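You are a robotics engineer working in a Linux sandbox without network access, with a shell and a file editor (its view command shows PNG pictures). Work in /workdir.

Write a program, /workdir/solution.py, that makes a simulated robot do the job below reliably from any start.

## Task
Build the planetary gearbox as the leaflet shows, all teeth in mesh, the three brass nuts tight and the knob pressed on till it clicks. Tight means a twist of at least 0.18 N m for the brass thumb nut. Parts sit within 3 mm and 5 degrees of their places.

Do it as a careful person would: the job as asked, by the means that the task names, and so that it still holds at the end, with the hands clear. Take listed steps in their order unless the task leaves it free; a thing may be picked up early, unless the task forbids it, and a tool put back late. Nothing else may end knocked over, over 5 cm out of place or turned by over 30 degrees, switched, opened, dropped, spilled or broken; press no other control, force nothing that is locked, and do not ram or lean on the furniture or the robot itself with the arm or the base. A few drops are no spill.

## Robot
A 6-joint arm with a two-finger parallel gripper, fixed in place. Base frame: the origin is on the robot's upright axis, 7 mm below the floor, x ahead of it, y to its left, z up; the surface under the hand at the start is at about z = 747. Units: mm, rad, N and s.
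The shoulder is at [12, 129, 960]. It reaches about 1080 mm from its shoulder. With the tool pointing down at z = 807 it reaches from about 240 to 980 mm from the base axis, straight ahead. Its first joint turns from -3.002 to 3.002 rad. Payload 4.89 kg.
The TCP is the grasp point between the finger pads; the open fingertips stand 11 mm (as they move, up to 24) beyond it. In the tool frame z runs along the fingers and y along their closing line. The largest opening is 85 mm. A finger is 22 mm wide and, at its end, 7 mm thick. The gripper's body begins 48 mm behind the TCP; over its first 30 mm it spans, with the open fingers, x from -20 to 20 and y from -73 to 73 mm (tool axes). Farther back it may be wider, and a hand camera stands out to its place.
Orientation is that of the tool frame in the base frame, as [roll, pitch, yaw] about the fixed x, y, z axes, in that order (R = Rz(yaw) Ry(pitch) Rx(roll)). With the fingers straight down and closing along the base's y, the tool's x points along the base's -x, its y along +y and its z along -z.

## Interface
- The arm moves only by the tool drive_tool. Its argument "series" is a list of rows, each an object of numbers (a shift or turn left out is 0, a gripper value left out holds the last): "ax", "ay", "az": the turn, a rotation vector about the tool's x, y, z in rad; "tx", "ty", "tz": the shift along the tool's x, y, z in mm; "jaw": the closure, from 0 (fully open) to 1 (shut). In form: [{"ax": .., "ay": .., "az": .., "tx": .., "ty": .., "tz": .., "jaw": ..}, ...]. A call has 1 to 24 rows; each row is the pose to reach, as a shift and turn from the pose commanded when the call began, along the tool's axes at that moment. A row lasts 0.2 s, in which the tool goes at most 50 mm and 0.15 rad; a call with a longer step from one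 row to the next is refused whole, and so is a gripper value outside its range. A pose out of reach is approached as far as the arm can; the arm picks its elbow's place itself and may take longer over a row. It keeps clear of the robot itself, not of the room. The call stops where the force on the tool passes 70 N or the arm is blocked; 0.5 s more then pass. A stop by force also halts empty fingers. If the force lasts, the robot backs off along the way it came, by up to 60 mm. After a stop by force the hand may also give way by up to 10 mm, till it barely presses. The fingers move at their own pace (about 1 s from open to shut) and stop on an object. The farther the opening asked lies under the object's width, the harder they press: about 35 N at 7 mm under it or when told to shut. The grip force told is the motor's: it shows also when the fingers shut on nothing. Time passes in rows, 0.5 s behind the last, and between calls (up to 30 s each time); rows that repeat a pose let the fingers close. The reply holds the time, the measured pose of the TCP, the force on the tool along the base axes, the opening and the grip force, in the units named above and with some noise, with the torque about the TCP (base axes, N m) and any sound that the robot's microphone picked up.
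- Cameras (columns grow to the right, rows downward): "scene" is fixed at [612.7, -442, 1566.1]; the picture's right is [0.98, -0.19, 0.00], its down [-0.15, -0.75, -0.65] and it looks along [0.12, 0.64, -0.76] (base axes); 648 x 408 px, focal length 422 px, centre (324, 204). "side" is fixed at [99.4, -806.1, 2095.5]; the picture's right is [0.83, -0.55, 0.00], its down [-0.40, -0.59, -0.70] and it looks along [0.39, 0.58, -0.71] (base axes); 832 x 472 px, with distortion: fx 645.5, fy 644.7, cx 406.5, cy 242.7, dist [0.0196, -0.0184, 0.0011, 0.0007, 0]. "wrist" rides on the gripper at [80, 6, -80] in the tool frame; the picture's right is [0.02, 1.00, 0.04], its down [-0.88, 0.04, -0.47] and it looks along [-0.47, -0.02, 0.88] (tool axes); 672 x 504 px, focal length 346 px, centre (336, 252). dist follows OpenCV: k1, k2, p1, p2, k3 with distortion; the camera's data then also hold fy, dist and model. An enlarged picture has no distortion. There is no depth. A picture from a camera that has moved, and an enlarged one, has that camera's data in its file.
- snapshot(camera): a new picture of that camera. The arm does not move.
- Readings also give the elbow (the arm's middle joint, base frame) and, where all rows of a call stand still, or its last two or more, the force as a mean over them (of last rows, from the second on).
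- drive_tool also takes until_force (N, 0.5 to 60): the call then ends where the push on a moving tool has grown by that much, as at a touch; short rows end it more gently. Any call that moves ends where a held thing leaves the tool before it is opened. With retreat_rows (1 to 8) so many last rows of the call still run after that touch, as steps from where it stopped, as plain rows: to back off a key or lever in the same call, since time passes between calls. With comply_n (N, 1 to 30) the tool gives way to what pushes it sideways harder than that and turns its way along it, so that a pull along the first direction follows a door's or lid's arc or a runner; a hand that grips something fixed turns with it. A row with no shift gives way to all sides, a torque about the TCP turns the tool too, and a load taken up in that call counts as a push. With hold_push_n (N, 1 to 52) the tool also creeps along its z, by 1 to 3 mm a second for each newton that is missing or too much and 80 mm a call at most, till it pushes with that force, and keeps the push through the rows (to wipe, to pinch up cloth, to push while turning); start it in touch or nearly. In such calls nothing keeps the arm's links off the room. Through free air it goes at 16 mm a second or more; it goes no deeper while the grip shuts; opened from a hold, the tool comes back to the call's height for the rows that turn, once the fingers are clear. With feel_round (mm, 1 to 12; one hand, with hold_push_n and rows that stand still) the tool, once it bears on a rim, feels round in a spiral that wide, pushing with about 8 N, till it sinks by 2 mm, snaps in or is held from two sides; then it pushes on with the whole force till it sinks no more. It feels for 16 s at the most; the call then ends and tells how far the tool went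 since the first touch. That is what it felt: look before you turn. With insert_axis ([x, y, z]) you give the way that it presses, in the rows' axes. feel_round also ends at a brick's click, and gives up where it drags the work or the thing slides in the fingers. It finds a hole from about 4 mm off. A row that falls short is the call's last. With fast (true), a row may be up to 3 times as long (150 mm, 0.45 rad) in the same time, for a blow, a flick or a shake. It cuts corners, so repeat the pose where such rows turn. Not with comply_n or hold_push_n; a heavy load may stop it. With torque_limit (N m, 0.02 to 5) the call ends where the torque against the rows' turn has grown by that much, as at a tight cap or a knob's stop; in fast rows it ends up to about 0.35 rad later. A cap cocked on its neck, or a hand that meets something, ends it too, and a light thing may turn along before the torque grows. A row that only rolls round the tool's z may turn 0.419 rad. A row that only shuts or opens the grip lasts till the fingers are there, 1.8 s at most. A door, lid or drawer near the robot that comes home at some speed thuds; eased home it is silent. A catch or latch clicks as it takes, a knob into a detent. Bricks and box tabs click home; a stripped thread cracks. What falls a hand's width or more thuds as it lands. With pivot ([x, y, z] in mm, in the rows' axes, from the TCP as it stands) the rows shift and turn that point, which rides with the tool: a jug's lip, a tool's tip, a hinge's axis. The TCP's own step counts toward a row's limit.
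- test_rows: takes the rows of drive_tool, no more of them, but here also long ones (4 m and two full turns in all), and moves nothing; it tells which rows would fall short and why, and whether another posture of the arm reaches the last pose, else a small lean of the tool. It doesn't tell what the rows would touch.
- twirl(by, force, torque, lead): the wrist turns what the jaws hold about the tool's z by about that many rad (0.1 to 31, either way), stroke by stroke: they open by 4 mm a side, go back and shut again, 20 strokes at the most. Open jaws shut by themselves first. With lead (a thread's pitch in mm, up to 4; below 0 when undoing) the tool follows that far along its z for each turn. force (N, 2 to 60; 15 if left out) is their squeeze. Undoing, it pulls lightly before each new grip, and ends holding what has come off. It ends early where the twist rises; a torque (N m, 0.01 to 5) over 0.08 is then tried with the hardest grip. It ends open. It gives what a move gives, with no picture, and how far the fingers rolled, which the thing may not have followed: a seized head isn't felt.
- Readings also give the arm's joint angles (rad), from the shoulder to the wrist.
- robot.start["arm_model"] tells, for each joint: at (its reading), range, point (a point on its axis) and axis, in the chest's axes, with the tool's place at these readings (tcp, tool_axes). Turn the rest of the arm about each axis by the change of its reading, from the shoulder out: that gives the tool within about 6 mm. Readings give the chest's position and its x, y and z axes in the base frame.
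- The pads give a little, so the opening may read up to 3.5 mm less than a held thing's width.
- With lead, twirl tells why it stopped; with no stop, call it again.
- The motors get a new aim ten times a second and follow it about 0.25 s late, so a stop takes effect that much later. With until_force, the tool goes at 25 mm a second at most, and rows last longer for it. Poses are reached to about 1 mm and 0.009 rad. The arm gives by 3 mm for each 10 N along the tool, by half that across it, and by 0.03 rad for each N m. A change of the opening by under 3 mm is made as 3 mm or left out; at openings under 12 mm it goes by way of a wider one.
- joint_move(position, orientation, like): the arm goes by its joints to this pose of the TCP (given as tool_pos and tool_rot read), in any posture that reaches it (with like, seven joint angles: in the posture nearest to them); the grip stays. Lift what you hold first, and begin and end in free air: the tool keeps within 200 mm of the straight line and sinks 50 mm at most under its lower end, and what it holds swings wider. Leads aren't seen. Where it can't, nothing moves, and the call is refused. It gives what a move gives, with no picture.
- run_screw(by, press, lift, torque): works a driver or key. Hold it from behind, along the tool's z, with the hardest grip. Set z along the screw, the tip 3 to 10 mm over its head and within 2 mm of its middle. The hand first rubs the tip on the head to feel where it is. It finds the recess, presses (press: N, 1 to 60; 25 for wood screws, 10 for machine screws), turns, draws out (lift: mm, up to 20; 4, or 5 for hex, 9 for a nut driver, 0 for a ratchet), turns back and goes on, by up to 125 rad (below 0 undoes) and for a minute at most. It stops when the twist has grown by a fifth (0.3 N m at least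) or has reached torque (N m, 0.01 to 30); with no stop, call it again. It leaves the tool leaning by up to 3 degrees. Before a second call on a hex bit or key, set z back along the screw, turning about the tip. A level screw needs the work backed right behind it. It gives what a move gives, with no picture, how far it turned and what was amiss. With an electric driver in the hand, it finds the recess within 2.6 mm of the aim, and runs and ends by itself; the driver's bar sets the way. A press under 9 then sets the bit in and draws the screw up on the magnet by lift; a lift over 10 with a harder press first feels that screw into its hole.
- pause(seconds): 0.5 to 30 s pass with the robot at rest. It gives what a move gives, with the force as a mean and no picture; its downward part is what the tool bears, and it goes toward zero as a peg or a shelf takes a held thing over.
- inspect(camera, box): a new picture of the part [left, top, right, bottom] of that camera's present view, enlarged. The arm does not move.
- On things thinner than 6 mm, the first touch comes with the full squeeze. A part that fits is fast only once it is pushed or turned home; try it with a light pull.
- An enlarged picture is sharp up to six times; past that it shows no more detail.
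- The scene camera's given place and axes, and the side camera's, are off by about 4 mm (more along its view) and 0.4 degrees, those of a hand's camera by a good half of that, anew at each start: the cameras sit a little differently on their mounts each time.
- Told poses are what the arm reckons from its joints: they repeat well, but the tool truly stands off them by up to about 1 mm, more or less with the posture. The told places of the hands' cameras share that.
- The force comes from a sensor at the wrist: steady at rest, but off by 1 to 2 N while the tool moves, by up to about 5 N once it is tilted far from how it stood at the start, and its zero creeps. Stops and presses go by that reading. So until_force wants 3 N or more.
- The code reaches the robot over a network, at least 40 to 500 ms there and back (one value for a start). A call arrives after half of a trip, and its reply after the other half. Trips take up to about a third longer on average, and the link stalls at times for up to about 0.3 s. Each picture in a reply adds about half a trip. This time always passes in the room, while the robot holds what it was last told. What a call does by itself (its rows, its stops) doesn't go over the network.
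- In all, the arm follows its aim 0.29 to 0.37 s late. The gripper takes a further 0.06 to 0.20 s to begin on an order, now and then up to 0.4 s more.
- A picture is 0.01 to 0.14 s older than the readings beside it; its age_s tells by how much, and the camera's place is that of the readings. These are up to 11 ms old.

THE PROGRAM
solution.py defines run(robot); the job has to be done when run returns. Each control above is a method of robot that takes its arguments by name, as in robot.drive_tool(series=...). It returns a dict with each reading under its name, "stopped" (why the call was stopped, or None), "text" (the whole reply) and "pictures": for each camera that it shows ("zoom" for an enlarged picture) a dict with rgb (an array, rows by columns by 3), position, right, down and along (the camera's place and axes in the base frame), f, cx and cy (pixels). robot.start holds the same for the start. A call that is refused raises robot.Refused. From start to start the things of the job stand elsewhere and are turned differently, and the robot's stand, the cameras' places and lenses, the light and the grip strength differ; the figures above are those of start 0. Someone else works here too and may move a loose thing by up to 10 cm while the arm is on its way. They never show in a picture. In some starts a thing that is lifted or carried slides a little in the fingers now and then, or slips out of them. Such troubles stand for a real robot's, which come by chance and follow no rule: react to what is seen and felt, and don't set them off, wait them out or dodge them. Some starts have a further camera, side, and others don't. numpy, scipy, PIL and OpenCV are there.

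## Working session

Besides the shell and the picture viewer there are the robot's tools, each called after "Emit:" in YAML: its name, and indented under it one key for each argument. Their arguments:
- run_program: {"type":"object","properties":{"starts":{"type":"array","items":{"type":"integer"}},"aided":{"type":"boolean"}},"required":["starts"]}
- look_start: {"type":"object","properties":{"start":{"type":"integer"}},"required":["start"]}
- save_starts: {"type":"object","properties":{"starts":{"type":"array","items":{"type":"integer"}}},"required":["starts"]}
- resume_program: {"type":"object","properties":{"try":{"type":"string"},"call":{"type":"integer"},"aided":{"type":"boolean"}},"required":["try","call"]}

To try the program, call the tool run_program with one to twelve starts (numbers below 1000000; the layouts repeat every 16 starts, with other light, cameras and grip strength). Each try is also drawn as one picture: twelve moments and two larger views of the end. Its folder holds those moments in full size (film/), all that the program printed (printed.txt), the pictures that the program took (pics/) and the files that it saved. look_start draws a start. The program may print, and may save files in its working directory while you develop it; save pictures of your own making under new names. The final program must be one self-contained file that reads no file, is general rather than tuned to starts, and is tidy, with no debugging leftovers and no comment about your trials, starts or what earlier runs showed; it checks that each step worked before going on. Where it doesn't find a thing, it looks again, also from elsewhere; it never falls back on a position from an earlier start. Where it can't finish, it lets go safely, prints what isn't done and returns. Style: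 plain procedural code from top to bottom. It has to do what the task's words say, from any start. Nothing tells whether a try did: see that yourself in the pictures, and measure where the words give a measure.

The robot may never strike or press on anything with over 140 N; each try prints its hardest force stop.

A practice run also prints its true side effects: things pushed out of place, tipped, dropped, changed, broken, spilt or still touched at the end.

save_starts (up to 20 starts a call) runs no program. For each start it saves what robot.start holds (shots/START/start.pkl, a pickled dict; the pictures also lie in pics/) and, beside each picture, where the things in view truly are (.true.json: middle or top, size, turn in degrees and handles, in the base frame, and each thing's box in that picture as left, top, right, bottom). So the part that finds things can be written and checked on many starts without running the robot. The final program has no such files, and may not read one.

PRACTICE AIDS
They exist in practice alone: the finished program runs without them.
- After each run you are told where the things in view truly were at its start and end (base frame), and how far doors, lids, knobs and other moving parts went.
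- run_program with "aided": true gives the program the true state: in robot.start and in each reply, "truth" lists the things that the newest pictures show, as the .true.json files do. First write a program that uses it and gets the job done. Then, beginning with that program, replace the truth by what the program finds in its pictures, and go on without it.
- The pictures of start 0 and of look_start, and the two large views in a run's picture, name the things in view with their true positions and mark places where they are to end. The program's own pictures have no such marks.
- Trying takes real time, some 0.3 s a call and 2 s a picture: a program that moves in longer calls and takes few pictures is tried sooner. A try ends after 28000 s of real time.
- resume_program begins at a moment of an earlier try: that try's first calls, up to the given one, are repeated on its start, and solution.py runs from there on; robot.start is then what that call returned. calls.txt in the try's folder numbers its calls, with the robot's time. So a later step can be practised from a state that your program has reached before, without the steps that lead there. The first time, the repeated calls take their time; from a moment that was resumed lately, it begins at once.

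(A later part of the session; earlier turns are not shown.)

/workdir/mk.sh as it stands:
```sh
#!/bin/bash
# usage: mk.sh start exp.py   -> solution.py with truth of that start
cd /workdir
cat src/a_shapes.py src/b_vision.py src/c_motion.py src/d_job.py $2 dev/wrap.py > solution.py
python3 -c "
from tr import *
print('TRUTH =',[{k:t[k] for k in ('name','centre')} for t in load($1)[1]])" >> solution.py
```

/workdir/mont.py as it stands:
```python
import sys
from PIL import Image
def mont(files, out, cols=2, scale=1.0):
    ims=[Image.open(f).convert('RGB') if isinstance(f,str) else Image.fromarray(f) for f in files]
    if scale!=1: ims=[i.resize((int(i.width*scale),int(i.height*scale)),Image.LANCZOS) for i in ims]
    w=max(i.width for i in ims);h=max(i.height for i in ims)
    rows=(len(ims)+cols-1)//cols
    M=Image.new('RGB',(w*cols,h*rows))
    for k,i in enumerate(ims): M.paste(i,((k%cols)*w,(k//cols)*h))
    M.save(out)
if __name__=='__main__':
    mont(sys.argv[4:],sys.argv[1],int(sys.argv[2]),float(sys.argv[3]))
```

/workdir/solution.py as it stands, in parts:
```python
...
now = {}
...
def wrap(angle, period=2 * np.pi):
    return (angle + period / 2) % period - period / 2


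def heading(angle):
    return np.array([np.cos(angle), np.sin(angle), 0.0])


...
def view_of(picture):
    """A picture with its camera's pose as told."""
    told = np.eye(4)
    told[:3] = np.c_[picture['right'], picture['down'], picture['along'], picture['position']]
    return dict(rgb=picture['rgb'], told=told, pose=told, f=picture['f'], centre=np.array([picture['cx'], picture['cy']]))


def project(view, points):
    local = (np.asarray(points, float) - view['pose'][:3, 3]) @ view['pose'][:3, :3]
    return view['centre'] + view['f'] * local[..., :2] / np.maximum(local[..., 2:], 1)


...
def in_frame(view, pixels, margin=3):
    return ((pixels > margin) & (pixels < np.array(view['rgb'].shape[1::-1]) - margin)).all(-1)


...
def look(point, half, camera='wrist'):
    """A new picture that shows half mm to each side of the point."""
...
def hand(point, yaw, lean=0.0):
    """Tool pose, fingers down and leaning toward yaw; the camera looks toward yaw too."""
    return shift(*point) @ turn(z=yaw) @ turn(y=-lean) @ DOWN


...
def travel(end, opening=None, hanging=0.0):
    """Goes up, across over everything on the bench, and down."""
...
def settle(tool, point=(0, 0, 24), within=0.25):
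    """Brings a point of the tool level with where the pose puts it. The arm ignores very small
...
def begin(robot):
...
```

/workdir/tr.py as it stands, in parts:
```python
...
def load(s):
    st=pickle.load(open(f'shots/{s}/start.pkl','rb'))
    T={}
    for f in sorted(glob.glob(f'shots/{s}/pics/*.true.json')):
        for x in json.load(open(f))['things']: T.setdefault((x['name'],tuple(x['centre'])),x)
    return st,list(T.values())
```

```bash
cd /workdir; R=runs/007_start14; awk '/SNAP.*sun/{exit} {print}' $R/trace.txt | grep -v -E "settle|go<travel.* g[0-9.-]+ +$" | cut -c1-230 | head -60
```

```text
  fit[1] ring locate<calibrate [2] [581.42, 237.67, 741.11] yaw -3.69 tilt [-0.15, -0.12] moved [-0.11, 0.14, 1.11] m=0.91
  fit[3] ring locate<calibrate [4] [581.17, 232.71, 741.02] yaw -3.68 tilt [-0.31, 0.1] moved [-0.26, 0.11, -0.09] m=0.94
  fit[5] ring locate<calibrate [6] [579.89, 236.99, 741.95] yaw -3.65 tilt [-0.18, -0.18] moved [-0.43, -0.79, 0.93] m=0.96
  fit[7] ring locate<calibrate [8] [576.44, 237.93, 740.55] yaw -3.65 tilt [0.09, -0.12] moved [-0.07, 0.94, -1.4] m=0.93
calib [-0.517 -3.661 -0.182  0.004 -0.004 -0.001  0.42  -0.543 -8.434 -0.002 -0.001 -0.001  0.034] 0.915807933990772 1.0097349095246109 [578.67, 235.09, 737.32] yaw -3.70 tilt [-0.08, 0.11]
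  fit[9] base locate<run [10] [680.7, 28.57, 736.98] yaw 14.22 tilt [-0.13, 0.1] moved [-0.64, 0.57, -0.34] m=0.87
  fit[11] base run<run [11] [680.63, 28.45, 737.3] yaw 14.21 tilt [-0.11, 0.17] moved [-0.07, -0.12, 0.32] m=0.79
  fit[12] base run<run [10] [680.7, 28.57, 736.98] yaw 14.22 tilt [-0.14, 0.11] moved [0.0, 0.0, 0.0] m=0.87
  fit[15] base run<run [14] [680.72, 28.26, 737.23] yaw 14.21 tilt [0.01, -0.03] moved [0.02, -0.31, 0.25] m=0.77
  fit[16] base run<run [13] [680.78, 28.08, 736.9] yaw 14.21 tilt [-0.01, 0.05] moved [0.08, -0.49, -0.08] m=0.89
  fit[19] base run<run [17] [680.68, 28.33, 737.3] yaw 14.23 tilt [-0.01, 0.11] moved [-0.02, -0.24, 0.32] m=0.75
  fit[20] base run<run [16] [680.84, 28.25, 737.07] yaw 14.23 tilt [-0.07, 0.11] moved [0.14, -0.32, 0.09] m=0.87
  fit[21] base run<run [10, 11, 13, 14, 16, 17] [680.67, 28.34, 737.25] yaw 14.20 tilt [-0.04, 0.09] moved [-0.03, -0.23, 0.27] m=0.74
  fit[23] ring locate<pick [19] [578.52, 235.12, 737.36] yaw -3.69 tilt [-0.04, 0.13] moved [-0.15, 0.03, 0.04] m=0.94
#20 t32.4 drive go<pick<run [521.0, 273.2, 781.9] F[0.4, 0.1, 0.1] M[-0.02, 0.04, -0.01] op28.8 g0.1  mean force: [0.47, 0.25, -0.17]
#26 t40.2 drive go<pick<run [521.7, 273.2, 768.0] F[-0.6, 0.3, 0.0] M[-0.05, -0.11, -0.03] op28.8 g0.1  
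#27 t42.1 drive set_fingers<pick<run [521.7, 273.2, 768.1] F[0.0, 0.3, 0.5] M[-0.05, -0.09, 0.01] op16.0 g90.9  mean force: [-0.26, 0.03, 0.35]
#28 t43.8 drive go<pick<run [521.6, 273.5, 798.2] F[-0.1, 0.0, -0.6] M[0.05, -0.02, -0.03] op16.0 g90.7  
  fit[25] ring in_hand<pick [29] [578.64, 235.1, 767.66] yaw -3.79 tilt [0.01, 0.08] moved [0.27, -0.35, 0.33] m=0.95
   in hand ring [  0.113 -68.866  30.297] change [ 0.138 -0.414 -0.334] [ 0.043 -0.012  0.104]
#30 t45.7 drive go<travel<insert [572.7, 221.7, 846.0] F[0.6, -0.6, -0.1] M[0.08, 0.08, -0.03] op0.0 g61.5  stopped in row 5: the held thing left the tool; the commanded pose is now the measured one
  fit[27] ring in_hand<insert [31] [612.48, 165.83, 815.91] yaw -24.47 tilt [0.35, 0.46] moved [-0.17, 0.1, 0.45] m=0.15
   in hand ring [  0.191 -68.69   29.844] change [ 0.078  0.176 -0.453] [0.145 0.306 0.226]
#32 t48.1 drive go<insert<run [699.0, 93.7, 794.3] F[-0.2, -0.3, 0.4] M[0.03, -0.04, -0.02] op0.0 g72.5  
   before [-0.17, -0.03, 9.32] yaw -0.12 tilt [-0.03, 0.19]
#36 t53.7 drive go<insert<run [699.1, 94.4, 782.9] F[1.0, -0.5, 0.4] M[0.07, 0.11, 0.0] op0.0 g73.2 {'until_force': 6} 
   after [-0.07, -0.06, -2.48] yaw -0.12 tilt [-0.03, 0.19]
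#37 t55.2 drive set_fingers<leave<run [699.1, 94.4, 782.9] F[0.6, -0.6, -0.2] M[0.1, 0.05, 0.01] op20.8 g0.5  mean force: [0.61, -0.27, 0.15]
#38 t56.9 drive go<leave<run [698.7, 94.6, 827.6] F[0.1, -0.5, 0.0] M[0.05, -0.01, -0.02] op20.8 g0.1  
#39 t58.2 drive go<leave<run [680.2, 27.9, 855.3] F[0.6, 0.2, 0.1] M[-0.03, 0.06, -0.01] op20.8 g0.2  
#40 t60.3 drive set_fingers<leave<run [680.3, 28.1, 855.3] F[0.6, -0.1, 0.1] M[0.0, 0.07, 0.0] op85.1 g0.1  mean force: [0.37, -0.16, 0.11]
  fit[29] ring locate<leave [41] [677.31, 32.68, 755.68] yaw -73.48 tilt [-1.22, 3.45] moved [-0.83, 0.96, 0.46] m=0.24
   placed ring [-5.04, -2.18, 0.46] yaw 2.16 tilt [-3.65, -0.33]
SNAP 41 ring
  fit[31] sun locate<pick [43] [527.29, -6.28, 737.14] yaw 22.38 tilt [-0.1, 0.08] moved [-0.06, 0.02, -0.18] m=0.89
  fit[32] sun locate<pick [43] [527.28, -6.28, 737.14] yaw 22.38 tilt [-0.1, 0.08] moved [0.28, 0.02, -0.18] m=0.89
  fit[33] sun locate<pick [43] [527.28, -6.28, 737.13] yaw -7.63 tilt [-0.07, 0.08] moved [-0.07, 0.02, -0.19] m=0.81
#44 t64.5 drive go<pick<run [526.8, -6.6, 818.6] F[0.3, -0.1, 0.4] M[0.0, 0.01, -0.01] op24.3 g0.2  mean force: [0.11, -0.16, 0.41]
#49 t71.4 drive go<pick<run [527.5, -5.7, 786.5] F[-0.1, -0.2, 0.3] M[0.03, -0.04, 0.01] op24.3 g0.0  
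#50 t73.3 drive set_fingers<pick<run [527.5, -5.7, 786.6] F[-0.1, -0.1, 0.5] M[0.02, -0.03, 0.02] op12.2 g90.9  mean force: [0.13, -0.14, 0.54]
#51 t75.0 drive go<pick<run [527.2, -5.6, 817.0] F[-0.2, -0.6, 0.3] M[0.07, -0.05, -0.02] op12.2 g90.7  
  fit[35] sun in_hand<pick [52] [527.18, -5.58, 767.47] yaw 22.40 tilt [-0.13, 0.18] moved [0.19, 0.6, -0.08] m=0.94
   in hand sun [-0.075 -0.005 49.535] change [-0.183  0.598  0.078] [ 0.103 -0.039 -0.017]
  fit[37] sun in_hand<insert [54] [680.72, 27.83, 770.23] yaw 51.01 tilt [0.08, 0.27] moved [-0.06, -0.13, -0.03] m=0.91
   in hand sun [ 0.041 -0.092 49.567] change [ 0.117 -0.087  0.032] [0.033 0.219 0.105]
#55 t78.9 drive go<insert<run [680.8, 28.1, 819.8] F[0.2, -0.3, 0.7] M[0.03, 0.0, 0.0] op12.2 g91.1  
   before [0.05, 0.14, 15.01] yaw -0.19 tilt [0.34, 0.13]
#58 t83.8 drive go<insert<run [681.0, 28.7, 804.9] F[-0.3, -0.1, 0.4] M[0.01, -0.11, 0.01] op12.2 g90.8 {'until_force': 6} stopped in row 7: the force on the tool changed by as much as was asked; the commanded pose now lies on the
   after [0.27, -0.06, 0.11] yaw -0.20 tilt [0.23, 0.18]
#59 t85.3 drive set_fingers<leave<run [680.9, 28.7, 805.0] F[-1.0, -0.6, 0.3] M[0.08, -0.17, -0.01] op16.0 g0.0  mean force: [-0.7, -0.34, 0.31]
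#60 t87.0 drive go<leave<run [680.9, 28.7, 849.8] F[-0.5, -0.3, 0.0] M[0.04, -0.09, -0.02] op16.0 g0.2  
#61 t89.1 drive set_fingers<leave<run [680.9, 28.7, 849.7] F[-0.2, 0.0, 0.0] M[0.02, -0.04, -0.03] op85.1 g0.0  mean force: [-0.43, -0.19, -0.01]
  fit[39] sun locate<leave [62] [680.45, 28.27, 754.84] yaw 51.02 tilt [-0.11, 0.12] moved [0.13, -0.07, -0.38] m=0.92
  fit[40] sun locate<leave [62] [680.46, 28.26, 754.8] yaw 21.00 tilt [-0.09, 0.19] moved [0.14, -0.08, -0.42] m=0.85
  fit[41] sun locate<leave [62] [680.46, 28.26, 754.8] yaw 21.00 tilt [-0.09, 0.19] moved [0.14, -0.08, -0.42] m=0.85
   placed sun [-0.2, 0.13, -0.38] yaw -0.07 tilt [0.03, 0.16]
```

View /workdir/runs/007_start14/film.png

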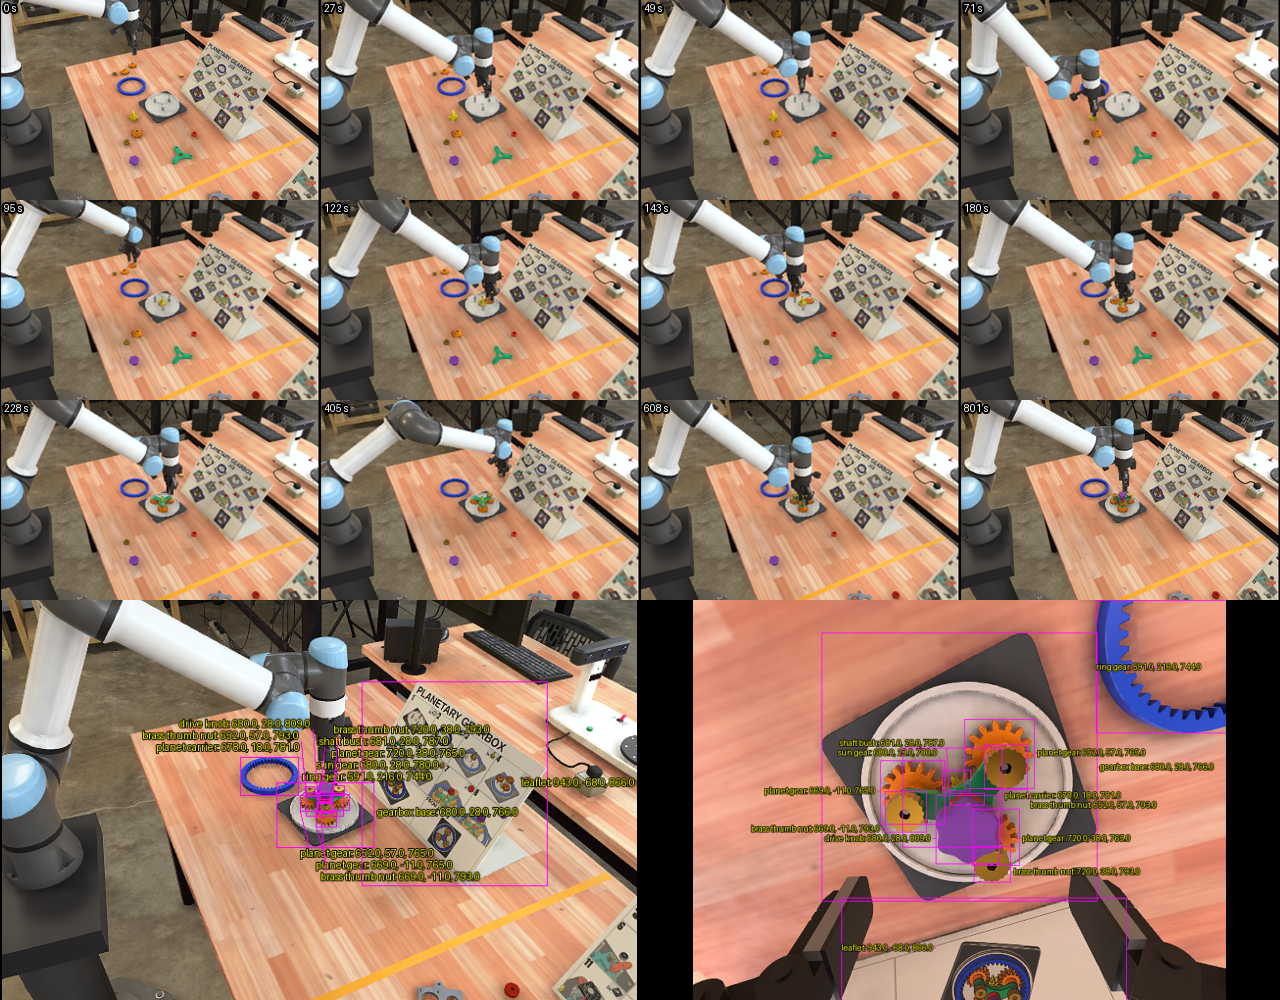

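```bash
cd /workdir; R=runs/007_start14; cat > dev/short.sed <<'EOF'
s/: the force on the tool changed by as much as was asked; the commanded pose now lies on the row's line, as far along as the tool got/ TOUCH/
s/mean force: \[[^]]*\]//
s/, /,/g
EOF
awk '/SNAP.*sun/{p=1} p{print}' $R/trace.txt | grep -E "twirl|until|after|placed|SNAP|fit.* nut run|phases|cpu" | sed -f dev/short.sed | cut -c1-330 | awk 'NR<42 || NR>56'
```

```text
SNAP 62 sun
phases -1.4416894963337192 -1.4278030484530282
#82 t120.3 drive go<insert<run [719.9,38.2,795.1] F[-0.8,-0.2,0.1] M[0.08,-0.1,0.0] op22.1 g90.8 {'until_force': 6} stopped in row 17 TOUCH
   after [-0.26,-0.11,0.6] yaw 0.17 tilt [-0.06,-0.36]
   placed planet [-0.25,-0.07,0.41] yaw 0.40 tilt [0.1,0.21]
SNAP 86 planet0
phases -1.4416894963337477 -1.427803048453029
#103 t150.1 drive go<insert<run [652.3,57.5,794.3] F[-0.6,-0.3,0.8] M[0.06,-0.09,0.0] op21.8 g90.7 {'until_force': 6} stopped in row 17 TOUCH
   after [0.03,0.21,0.8] yaw 0.17 tilt [0.21,-0.03]
   placed planet [-0.22,-0.31,0.46] yaw 0.15 tilt [0.2,0.09]
SNAP 107 planet1
phases -1.441689496333705 -1.4278030484530326
#121 t177.4 drive go<insert<run [669.5,-11.1,793.1] F[0.1,-1.0,1.0] M[0.13,-0.02,0.0] op22.1 g90.6 {'until_force': 6} stopped in row 17 TOUCH
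   after [0.02,-0.21,0.79] yaw 0.05 tilt [-0.05,0.08]
   placed planet [0.15,0.08,0.23] yaw 0.04 tilt [0.09,0.25]
SNAP 125 planet2
#139 t204.2 drive go<insert<run [710.4,35.5,803.3] F[0.2,-0.5,0.9] M[0.08,-0.03,0.0] op19.8 g90.8 {'until_force': 6} stopped in row 12 TOUCH
   after [0.03,-0.46,0.16] yaw -0.49 tilt [-0.1,-0.01]
   placed carrier [-0.08,-0.28,-0.4] yaw -0.41 tilt [0.07,-0.02]
SNAP 143 carrier
#159 t233.4 drive go<insert<run [719.0,38.8,822.4] F[-0.2,-1.3,0.7] M[0.21,-0.05,-0.01] op25.0 g90.7 {'until_force': 6} stopped in row 6 TOUCH
   after [-0.94,-0.28,5.51] yaw 0.22 tilt [0.52,-0.02]
SNAP 159 nutpre0
#160 t264.4 twirl run<<module><_run_code [718.9,38.8,821.9] F[0.2,-1.0,0.0] M[0.14,0.0,0.0] op37.1 g0.1 {'by': 6,'force': 15,'torque': 0.26,'lead': 1.0}  | fingers rolled: 6.004 | strokes: 4
  fit[81] nut run<run [161] [719.67,38.72,790.65] yaw -17.00 tilt [0.05,0.2] moved [0.19,0.38,-0.88] m=0.99
#162 t334.1 twirl run<<module><_run_code [720.6,38.4,818.4] F[0.5,-1.3,-0.2] M[0.19,0.03,0.0] op37.8 g0.0 {'by': 31,'force': 15,'torque': 0.26,'lead': 1.0}  | fingers rolled: 18.85 | strokes: 7
  fit[83] nut run<run [163] [720.31,38.59,787.69] yaw 163.92 tilt [-0.97,-0.01] moved [-1.24,0.41,-0.35] m=0.85
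#164 t383.4 twirl run<<module><_run_code [719.3,39.2,818.3] F[0.8,-1.6,-0.4] M[0.22,0.07,-0.01] op37.1 g0.1 {'by': 31,'force': 15,'torque': 0.26,'lead': 1.0}  | fingers rolled: 7.121 | strokes: 5 | stopped: the twist at the wrist rose to the torque asked for
  fit[85] nut run<run [165] [719.77,38.49,786.75] yaw -10.53 tilt [0.09,0.23] moved [-0.01,-0.24,-1.19] m=0.98
   placed nut [-0.46,-0.03,-0.18] yaw 3.86 tilt [-0.03,0.18]
SNAP 169 nut0
#188 t414.2 drive go<insert<run [651.3,57.5,821.8] F[-0.1,-1.6,1.0] M[0.33,0.05,-0.01] op25.3 g90.5 {'until_force': 6} stopped in row 6 TOUCH
   after [-0.56,-0.23,5.45] yaw 0.17 tilt [0.09,0.05]
SNAP 188 nutpre1
#189 t443.7 twirl run<<module><_run_code [651.5,57.6,821.1] F[0.7,-1.3,-0.3] M[0.21,0.07,-0.01] op35.8 g0.1 {'by': 6,'force': 15,'torque': 0.26,'lead': 1.0}  | fingers rolled: 6.004 | strokes: 4
  fit[95] nut run<run [190] [651.68,57.4,790.86] yaw -0.87 tilt [0.18,0.16] moved [-0.45,-0.18,-0.41] m=0.88
#191 t513.9 twirl run<<module><_run_code [650.7,57.4,817.9] F[-0.4,-1.5,-0.5] M[0.2,-0.09,-0.01] op36.5 g0.1 {'by': 31,'force': 15,'torque': 0.26,'lead': 1.0}  | fingers rolled: 18.85 | strokes: 7
  fit[97] nut run<run [192] [651.95,57.51,787.6] yaw 174.58 tilt [-0.6,-0.33] moved [-0.74,0.51,-0.53] m=0.87
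#193 t562.5 twirl run<<module><_run_code [651.1,57.6,817.3] F[0.2,-1.0,0.5] M[0.14,0.03,0.0] op37.1 g0.0 {'by': 31,'force': 15,'torque': 0.26,'lead': 1.0}  | fingers rolled: 6.685 | strokes: 5 | stopped: the twist at the wrist rose to the torque asked for
  fit[99] nut run<run [194] [652.04,57.57,786.87] yaw -52.27 tilt [0.08,-0.0] moved [0.16,-0.11,-0.61] m=0.98
   placed nut [-0.28,-0.12,-0.36] yaw 3.74 tilt [0.28,0.0]
   after2 [0.16,-0.02,4.38] yaw -0.10 tilt [-0.51,-0.05]
   placed bush [-0.01,-0.23,-0.28] yaw 0.37 tilt [0.06,0.08]
SNAP 245 bush
#258 t789.8 drive go<insert<run [680.7,28.6,835.2] F[-0.1,-0.4,1.5] M[0.1,0.0,-0.01] op38.4 g90.4 {'until_force': 6} stopped in row 6 TOUCH
   after [0.06,0.09,1.26] yaw 0.23 tilt [0.1,0.13]
#260 t791.6 drive go<insert<run [680.8,28.6,835.2] F[0.6,-0.9,1.5] M[0.17,0.09,0.0] op38.4 g90.7 {'until_force': 15} stopped in row 5 TOUCH
   after2 [0.26,-0.12,1.8] yaw -0.17 tilt [0.06,-0.05]
#261 t794.9 drive go<run<run [681.0,28.6,834.1] F[-2.3,0.0,4.5] M[0.23,0.18,0.0] op38.4 g91.0 {'until_force': 50} heard: snap | stopped in row 14 TOUCH
   after3 [0.34,-0.13,0.7] yaw -0.17 tilt [0.13,-0.27]
   placed knob [-0.36,0.39,0.37] yaw -0.29 tilt [0.14,-0.05]
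SNAP 265 knob
cpu 14.592348616
```

```bash
cd /workdir; R=runs/007_start14; awk '/SNAP.* nut1/{p=1} /SNAP.*bush/{exit} p{print}' $R/trace.txt | grep -E "twirl|until|after|placed|SNAP|in hand|leave" | sed -f dev/short.sed | cut -c1-250 | tail -16; grep "knob" $R/trace.txt | sed -f dev/short.sed| cut -c1-200; ls $R/pics | grep png | tail -8; python3 mont.py tmp/a.png 3 .62 $(ls $R/pics/*.png | tail -8 | sed -n '1p;3p;5p;6p;8p') $(ls $R/pics/*.png | sed -n '38p')
```

```text
#222 t741.0 drive set_fingers<leave<run [669.0,-10.3,864.2] F[0.4,-1.4,0.0] M[0.22,0.03,-0.03] op85.1 g0.0  
  fit[115] nut locate<leave [223] [669.23,-10.47,786.53] yaw 22.38 tilt [0.15,0.01] moved [0.04,0.19,0.01] m=0.97
   placed nut [-0.11,0.61,0.01] yaw 2.64 tilt [0.14,-0.04]
SNAP 223 nut2
   in hand bush [ 4.07   0.362 31.166] change [ 0.049  0.48  -0.385] [0.061 0.054 1.402]
   in hand bush [ 4.691 -0.06  31.327] change [ 0.62  -0.422  0.161] [ 0.135  0.195 -0.815]
#239 t762.7 drive go<insert<run [684.9,29.2,826.9] F[0.4,-1.8,0.1] M[0.27,0.03,0.01] op25.9 g90.4 {'until_force': 6} stopped in row 8 TOUCH
   after [-0.49,-0.1,14.16] yaw 0.08 tilt [0.39,0.05]
   in hand bush [ 3.953  0.045 30.759] change [-0.738  0.105 -0.568] [-0.111 -0.143  0.182]
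#241 t765.6 drive go<insert<run [684.4,29.1,816.6] F[0.5,-1.8,-0.3] M[0.27,0.07,0.02] op25.9 g90.4 {'until_force': 15} stopped in row 11 TOUCH
   after2 [0.16,-0.02,4.38] yaw -0.10 tilt [-0.51,-0.05]
#242 t766.9 drive set_fingers<leave<run [684.4,29.0,816.7] F[0.5,-1.7,0.2] M[0.26,0.05,0.0] op30.1 g0.0  
#243 t768.6 drive go<leave<run [684.2,29.0,860.8] F[0.9,-0.9,-0.1] M[0.13,0.09,-0.02] op30.1 g0.5  
#244 t770.5 drive set_fingers<leave<run [684.2,29.0,861.2] F[0.3,-0.7,-0.5] M[0.12,-0.01,-0.03] op85.1 g0.1  
  fit[125] bush locate<leave [245] [680.77,28.14,781.14] yaw 30.33 tilt [0.01,0.1] moved [0.1,0.15,-0.28] m=0.93
   placed bush [-0.01,-0.23,-0.28] yaw 0.37 tilt [0.06,0.08]
  fit[127] knob locate<pick [247] [464.0,-258.16,737.58] yaw 0.40 tilt [0.0,0.03] moved [-0.0,0.14,0.25] m=0.94
  fit[129] knob in_hand<pick [254] [464.49,-257.87,768.11] yaw 0.36 tilt [-0.14,-0.34] moved [0.39,0.09,-0.17] m=0.80
   in hand knob [-0.062  0.519 37.89 ] change [-0.119  0.388  0.166] [-0.308  0.244  0.035]
  fit[131] knob in_hand<insert [256] [680.64,28.54,810.53] yaw 51.25 tilt [-0.04,0.15] moved [-0.12,-0.15,0.12] m=0.82
   in hand knob [ 0.034  0.349 37.771] change [ 0.096 -0.17  -0.119] [ 0.094 -0.168 -0.008]
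  fit[133] knob in_hand<insert [259] [680.87,28.46,797.97] yaw 51.31 tilt [0.02,0.03] moved [0.22,0.02,0.54] m=0.79
   in hand knob [-0.185  0.394 37.229] change [-0.218  0.045 -0.542] [-0.117  0.072 -0.06 ]
  fit[135] knob locate<leave [265] [680.14,28.3,796.54] yaw 50.73 tilt [0.12,0.08] moved [-0.18,-0.04,0.37] m=0.90
   placed knob [-0.36,0.39,0.37] yaw -0.29 tilt [0.14,-0.05]
SNAP 265 knob
276_zoom.png
281_zoom.png
286_zoom.png
288_zoom.png
296_zoom.png
298_zoom.png
301_zoom.png
307_zoom.png
```

View /workdir/tmp/a.png

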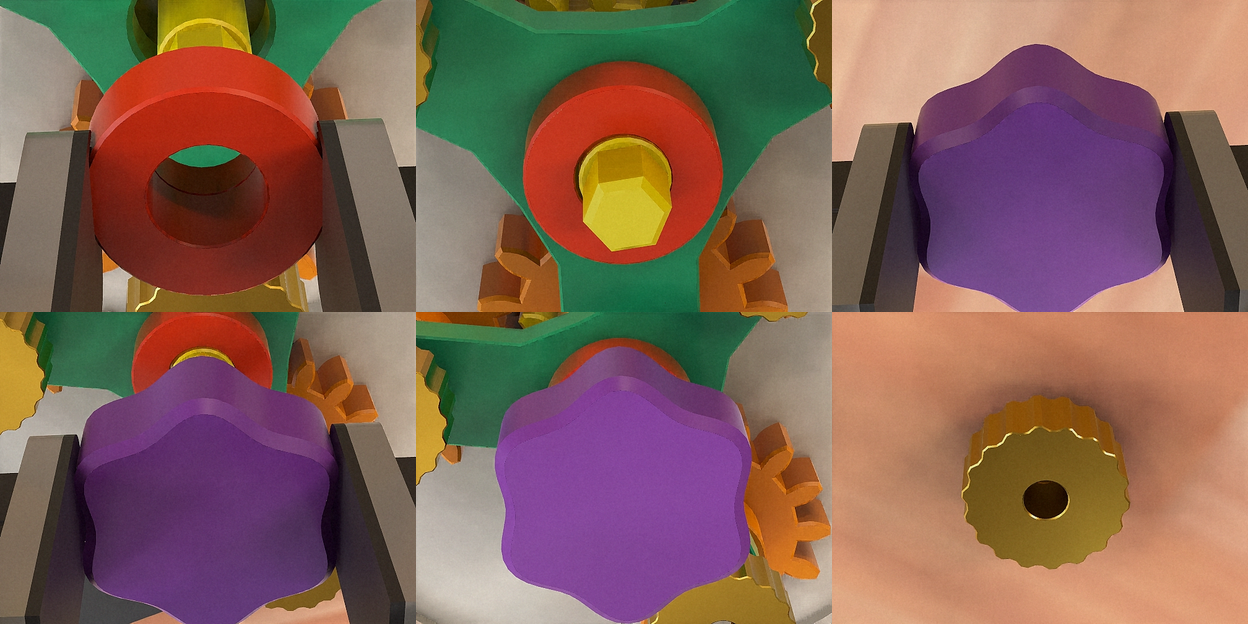

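```bash
cd /workdir
cat > exp/e5.py <<'EOF'


def run(robot):
    begin(robot)
    out = []; done = set()
    for r, a in ((500, -.45), (790, -.55), (790, .05), (790, .65), (500, .5)):
        travel(hand(now['shoulder'] * [1, 1, 0] + r * heading(a) + [0, 0, 1090], a, 0.1 if r > 600 else 0), 0)
        rep = robot.snapshot(camera='wrist'); v = view_of(rep['pictures']['wrist']); v.update(tool=now['tool'], opening=now['opening'])
        zs = []
        for t in rep['truth']:
            key = (t['name'], round(t['centre'][0] / 8), round(t['centre'][1] / 8)); c = np.array(t['centre'])
            uv = project(v, c)
            if key in done or t['name'] in ('leaflet', 'extruder cover') or not in_frame(v, uv, 15) or uv[1] > 340: continue
            done.add(key); z = look(c, max(t['size']) / 2 + 15); del z['tones']; zs.append((t, z))
        out.append((v, rep['truth'], zs))
    _pk.dump(out, open('sweep.pkl', 'wb'))
EOF
./mk.sh 0 exp/e5.py
```

```text
(no output)
```

Emit:
run_program:
  starts: [3,9,10,13,12,1]
  aided: true

```text
start 3: the program ran to its end; ended at 19 s after 25 calls; force stops 0; side effects: none; picture: runs/008_start3/film.png
truly, at the start (base frame, mm): gearbox base middle [631.0, 152.0, 767.0], turned -178.0 degrees; ring gear middle [675.0, 367.0, 747.0], turned -81.0 degrees; sun gear middle [792.0, 246.0, 763.0], turned 36.0 degrees; planet gear middle [472.0, -152.0, 750.0], turned 71.0 degrees; planet gear middle [680.0, 519.0, 750.0], turned 110.0 degrees; planet gear middle [775.0, 508.0, 750.0], turned -61.0 degrees; planet carrier middle [743.0, -30.0, 744.0], turned -146.0 degrees; shaft bush middle [658.0, -33.0, 747.0], turned -64.0 degrees; brass thumb nut middle [748.0, -238.0, 747.0], turned -95.0 degrees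; brass thumb nut middle [854.0, 465.0, 747.0], turned 41.0 degrees; brass thumb nut middle [850.0, 162.0, 747.0], turned 132.0 degrees; drive knob middle [480.0, 40.0, 752.0], turned -131.0 degrees; extruder cover middle [631.0, -335.0, 747.0], turned -39.0 degrees; leaflet middle [1023.0, 50.0, 880.0], turned -89.0 degrees
truly, at the end (base frame, mm): gearbox base middle [631.0, 152.0, 767.0], turned -178.0 degrees; ring gear middle [675.0, 367.0, 747.0], turned -81.0 degrees; sun gear middle [792.0, 246.0, 763.0], turned 36.0 degrees; planet gear middle [472.0, -152.0, 750.0], turned 71.0 degrees; planet gear middle [680.0, 519.0, 750.0], turned 110.0 degrees; planet gear middle [775.0, 508.0, 750.0], turned -61.0 degrees; planet carrier middle [743.0, -30.0, 744.0], turned -146.0 degrees; shaft bush middle [658.0, -33.0, 747.0], turned -64.0 degrees; brass thumb nut middle [854.0, 465.0, 747.0], turned 41.0 degrees; brass thumb nut middle [850.0, 162.0, 747.0], turned 132.0 degrees; drive knob middle [480.0, 40.0, 752.0], turned -131.0 degrees

start 9: the program ran to its end; ended at 24 s after 25 calls; force stops 0; side effects: none; picture: runs/008_start9/film.png
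truly, at the start (base frame, mm): gearbox base middle [811.0, 17.0, 761.0], turned -85.0 degrees; ring gear middle [608.0, 188.0, 739.0], turned -46.0 degrees; sun gear middle [615.0, -67.0, 756.0], turned -91.0 degrees; planet gear middle [787.0, -143.0, 742.0], turned -15.0 degrees; planet gear middle [760.0, 373.0, 742.0], turned 98.0 degrees; planet gear middle [807.0, 172.0, 742.0], turned 166.0 degrees; planet carrier middle [776.0, -253.0, 736.0], turned -51.0 degrees; shaft bush middle [1015.0, 273.0, 739.0], turned 45.0 degrees; brass thumb nut middle [785.0, -314.0, 740.0], turned -169.0 degrees; brass thumb nut middle [837.0, 336.0, 740.0], turned 139.0 degrees; brass thumb nut middle [668.0, -237.0, 740.0], turned -7.0 degrees; drive knob middle [879.0, -121.0, 745.0], turned -51.0 degrees
truly, at the end (base frame, mm): gearbox base middle [811.0, 17.0, 761.0], turned -85.0 degrees; ring gear middle [608.0, 188.0, 739.0], turned -46.0 degrees; sun gear middle [615.0, -67.0, 756.0], turned -91.0 degrees; planet gear middle [787.0, -143.0, 742.0], turned -15.0 degrees; planet gear middle [760.0, 373.0, 742.0], turned 98.0 degrees; planet gear middle [807.0, 172.0, 742.0], turned 166.0 degrees; planet carrier middle [776.0, -253.0, 736.0], turned -51.0 degrees; shaft bush middle [1015.0, 273.0, 739.0], turned 45.0 degrees; brass thumb nut middle [785.0, -314.0, 740.0], turned -169.0 degrees; brass thumb nut middle [837.0, 336.0, 740.0], turned 139.0 degrees; brass thumb nut middle [668.0, -237.0, 740.0], turned -7.0 degrees; drive knob middle [879.0, -121.0, 745.0], turned -51.0 degrees

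start 10: the program ran to its end; ended at 20 s after 26 calls; force stops 0; side effects: none; picture: runs/008_start10/film.png
truly, at the start (base frame, mm): gearbox base middle [768.0, 119.0, 768.0], turned -96.0 degrees; ring gear middle [739.0, 333.0, 745.0], turned -96.0 degrees; sun gear middle [560.0, 204.0, 763.0], turned -63.0 degrees; planet gear middle [671.0, -152.0, 748.0], turned 79.0 degrees; planet gear middle [787.0, -44.0, 748.0], turned -1.0 degrees; planet gear middle [554.0, 94.0, 748.0], turned -126.0 degrees; planet carrier middle [806.0, -201.0, 741.0], turned 117.0 degrees; shaft bush middle [643.0, -22.0, 745.0], turned -161.0 degrees; brass thumb nut middle [838.0, 389.0, 745.0], turned -122.0 degrees; brass thumb nut middle [510.0, 444.0, 745.0], turned 172.0 degrees; brass thumb nut middle [776.0, 471.0, 745.0], turned 27.0 degrees; drive knob middle [602.0, 443.0, 751.0], turned -135.0 degrees
truly, at the end (base frame, mm): gearbox base middle [768.0, 119.0, 768.0], turned -96.0 degrees; ring gear middle [739.0, 333.0, 745.0], turned -96.0 degrees; sun gear middle [560.0, 204.0, 763.0], turned -63.0 degrees; planet gear middle [671.0, -152.0, 748.0], turned 79.0 degrees; planet gear middle [787.0, -44.0, 748.0], turned -1.0 degrees; planet gear middle [554.0, 94.0, 748.0], turned -126.0 degrees; planet carrier middle [806.0, -201.0, 741.0], turned 117.0 degrees; shaft bush middle [643.0, -22.0, 745.0], turned -161.0 degrees; brass thumb nut middle [838.0, 389.0, 745.0], turned -122.0 degrees; brass thumb nut middle [510.0, 444.0, 745.0], turned 172.0 degrees; brass thumb nut middle [776.0, 471.0, 745.0], turned 27.0 degrees; drive knob middle [602.0, 443.0, 751.0], turned -135.0 degrees

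start 13: the program ran to its end; ended at 21 s after 26 calls; force stops 0; side effects: none; picture: runs/008_start13/film.png
truly, at the start (base frame, mm): gearbox base middle [733.0, 172.0, 764.0], turned 152.0 degrees; ring gear middle [705.0, 562.0, 742.0], turned 53.0 degrees; sun gear middle [524.0, 232.0, 760.0], turned -170.0 degrees; planet gear middle [713.0, -234.0, 746.0], turned 140.0 degrees; planet gear middle [691.0, -29.0, 746.0], turned 81.0 degrees; planet gear middle [946.0, 573.0, 746.0], turned 59.0 degrees; planet carrier middle [794.0, -82.0, 739.0], turned -118.0 degrees; shaft bush middle [441.0, 310.0, 742.0], turned -122.0 degrees; brass thumb nut middle [738.0, 402.0, 743.0], turned -149.0 degrees; brass thumb nut middle [863.0, 12.0, 743.0], turned -13.0 degrees; brass thumb nut middle [818.0, 415.0, 743.0], turned -67.0 degrees; drive knob middle [578.0, -148.0, 748.0], turned 120.0 degrees; extruder cover middle [606.0, -292.0, 743.0], turned -58.0 degrees; extruder body middle [600.0, -465.0, 742.0], turned -48.0 degrees; red thumb nut middle [709.0, -359.0, 743.0], turned -90.0 degrees; red thumb nut middle [764.0, -407.0, 743.0], turned -101.0 degrees
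truly, at the end (base frame, mm): gearbox base middle [733.0, 172.0, 764.0], turned 152.0 degrees; ring gear middle [705.0, 562.0, 742.0], turned 53.0 degrees; sun gear middle [524.0, 232.0, 760.0], turned -170.0 degrees; planet gear middle [713.0, -234.0, 746.0], turned 140.0 degrees; planet gear middle [691.0, -29.0, 746.0], turned 81.0 degrees; planet gear middle [946.0, 573.0, 746.0], turned 59.0 degrees; planet carrier middle [794.0, -82.0, 739.0], turned -118.0 degrees; shaft bush middle [441.0, 310.0, 742.0], turned -122.0 degrees; brass thumb nut middle [738.0, 402.0, 743.0], turned -149.0 degrees; brass thumb nut middle [863.0, 12.0, 743.0], turned -13.0 degrees; brass thumb nut middle [818.0, 415.0, 743.0], turned -67.0 degrees; drive knob middle [578.0, -148.0, 748.0], turned 120.0 degrees

start 12: the program ran to its end; ended at 27 s after 25 calls; force stops 0; side effects: none; picture: runs/008_start12/film.png
truly, at the start (base frame, mm): gearbox base middle [848.0, 64.0, 771.0], turned -156.0 degrees; ring gear middle [791.0, 302.0, 748.0], turned -12.0 degrees; sun gear middle [718.0, -52.0, 766.0], turned -171.0 degrees; planet gear middle [700.0, 464.0, 751.0], turned 56.0 degrees; planet gear middle [1074.0, 255.0, 751.0], turned -78.0 degrees; planet gear middle [1039.0, 313.0, 751.0], turned -107.0 degrees; planet carrier middle [602.0, 142.0, 744.0], turned 131.0 degrees; shaft bush middle [834.0, -244.0, 748.0], turned 74.0 degrees; brass thumb nut middle [598.0, -169.0, 748.0], turned 70.0 degrees; brass thumb nut middle [766.0, -90.0, 748.0], turned -7.0 degrees; brass thumb nut middle [925.0, -46.0, 748.0], turned 119.0 degrees; drive knob middle [825.0, 510.0, 754.0], turned 28.0 degrees
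truly, at the end (base frame, mm): gearbox base middle [848.0, 64.0, 771.0], turned -156.0 degrees; ring gear middle [791.0, 302.0, 748.0], turned -12.0 degrees; sun gear middle [718.0, -52.0, 766.0], turned -171.0 degrees; planet gear middle [700.0, 464.0, 751.0], turned 56.0 degrees; planet gear middle [1074.0, 255.0, 751.0], turned -78.0 degrees; planet gear middle [1039.0, 313.0, 751.0], turned -107.0 degrees; planet carrier middle [602.0, 142.0, 744.0], turned 131.0 degrees; shaft bush middle [834.0, -244.0, 748.0], turned 74.0 degrees; brass thumb nut middle [598.0, -169.0, 748.0], turned 70.0 degrees; brass thumb nut middle [766.0, -90.0, 748.0], turned -7.0 degrees; brass thumb nut middle [925.0, -46.0, 748.0], turned 119.0 degrees; drive knob middle [825.0, 510.0, 754.0], turned 28.0 degrees

start 1: the program ran to its end; ended at 15 s after 25 calls; force stops 0; side effects: none; picture: runs/008_start1/film.png
truly, at the start (base frame, mm): gearbox base middle [812.0, 226.0, 777.0], turned 11.0 degrees; ring gear middle [742.0, 509.0, 753.0], turned -164.0 degrees; sun gear middle [951.0, 53.0, 772.0], turned -87.0 degrees; planet gear middle [635.0, 400.0, 757.0], turned -46.0 degrees; planet gear middle [928.0, 552.0, 757.0], turned -45.0 degrees; planet gear middle [645.0, -48.0, 757.0], turned 180.0 degrees; planet carrier middle [960.0, -116.0, 749.0], turned 17.0 degrees; shaft bush middle [823.0, 649.0, 753.0], turned -8.0 degrees; brass thumb nut middle [862.0, 13.0, 753.0], turned 26.0 degrees; brass thumb nut middle [827.0, -84.0, 753.0], turned 166.0 degrees; brass thumb nut middle [634.0, 529.0, 753.0], turned -141.0 degrees; drive knob middle [578.0, 298.0, 759.0], turned 68.0 degrees; extruder cover middle [767.0, -265.0, 751.0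], turned -69.0 degrees
truly, at the end (base frame, mm): gearbox base middle [812.0, 226.0, 777.0], turned 11.0 degrees; ring gear middle [742.0, 509.0, 753.0], turned -164.0 degrees; sun gear middle [951.0, 53.0, 772.0], turned -87.0 degrees; planet gear middle [635.0, 400.0, 757.0], turned -46.0 degrees; planet gear middle [928.0, 552.0, 757.0], turned -45.0 degrees; planet gear middle [645.0, -48.0, 757.0], turned 180.0 degrees; planet carrier middle [960.0, -116.0, 749.0], turned 17.0 degrees; shaft bush middle [823.0, 649.0, 753.0], turned -8.0 degrees; brass thumb nut middle [862.0, 13.0, 753.0], turned 26.0 degrees; brass thumb nut middle [827.0, -84.0, 753.0], turned 166.0 degrees; brass thumb nut middle [634.0, 529.0, 753.0], turned -141.0 degrees; drive knob middle [578.0, 298.0, 759.0], turned 68.0 degrees
```

```bash
cd /workdir; python3 - <<'EOF'
import pickle,numpy as np,cv2
from mont import mont
ims=[];zz=[]
for s in (3,9,10,13,12,1):
    O=pickle.load(open(f'runs/008_start{s}/sweep.pkl','rb'))
    if s in(9,13,12): ims+=[O[i][0]['rgb'] for i in (1,2,3)]
    z=sorted([(t['name'],v['rgb']) for o in O for t,v in o[2] if t['name'] in('brass thumb nut','planet gear','sun gear','shaft bush','red thumb nut')],key=lambda x:x[0])
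    zz+=([r[:,84:-84] for n,r in z]+[np.zeros((504,504,3),np.uint8)]*10)[:10]
mont(ims,'tmp/a.png',3,.65); mont(zz,'tmp/b.png',10,.26)
EOF
```

```text
(no output)
```

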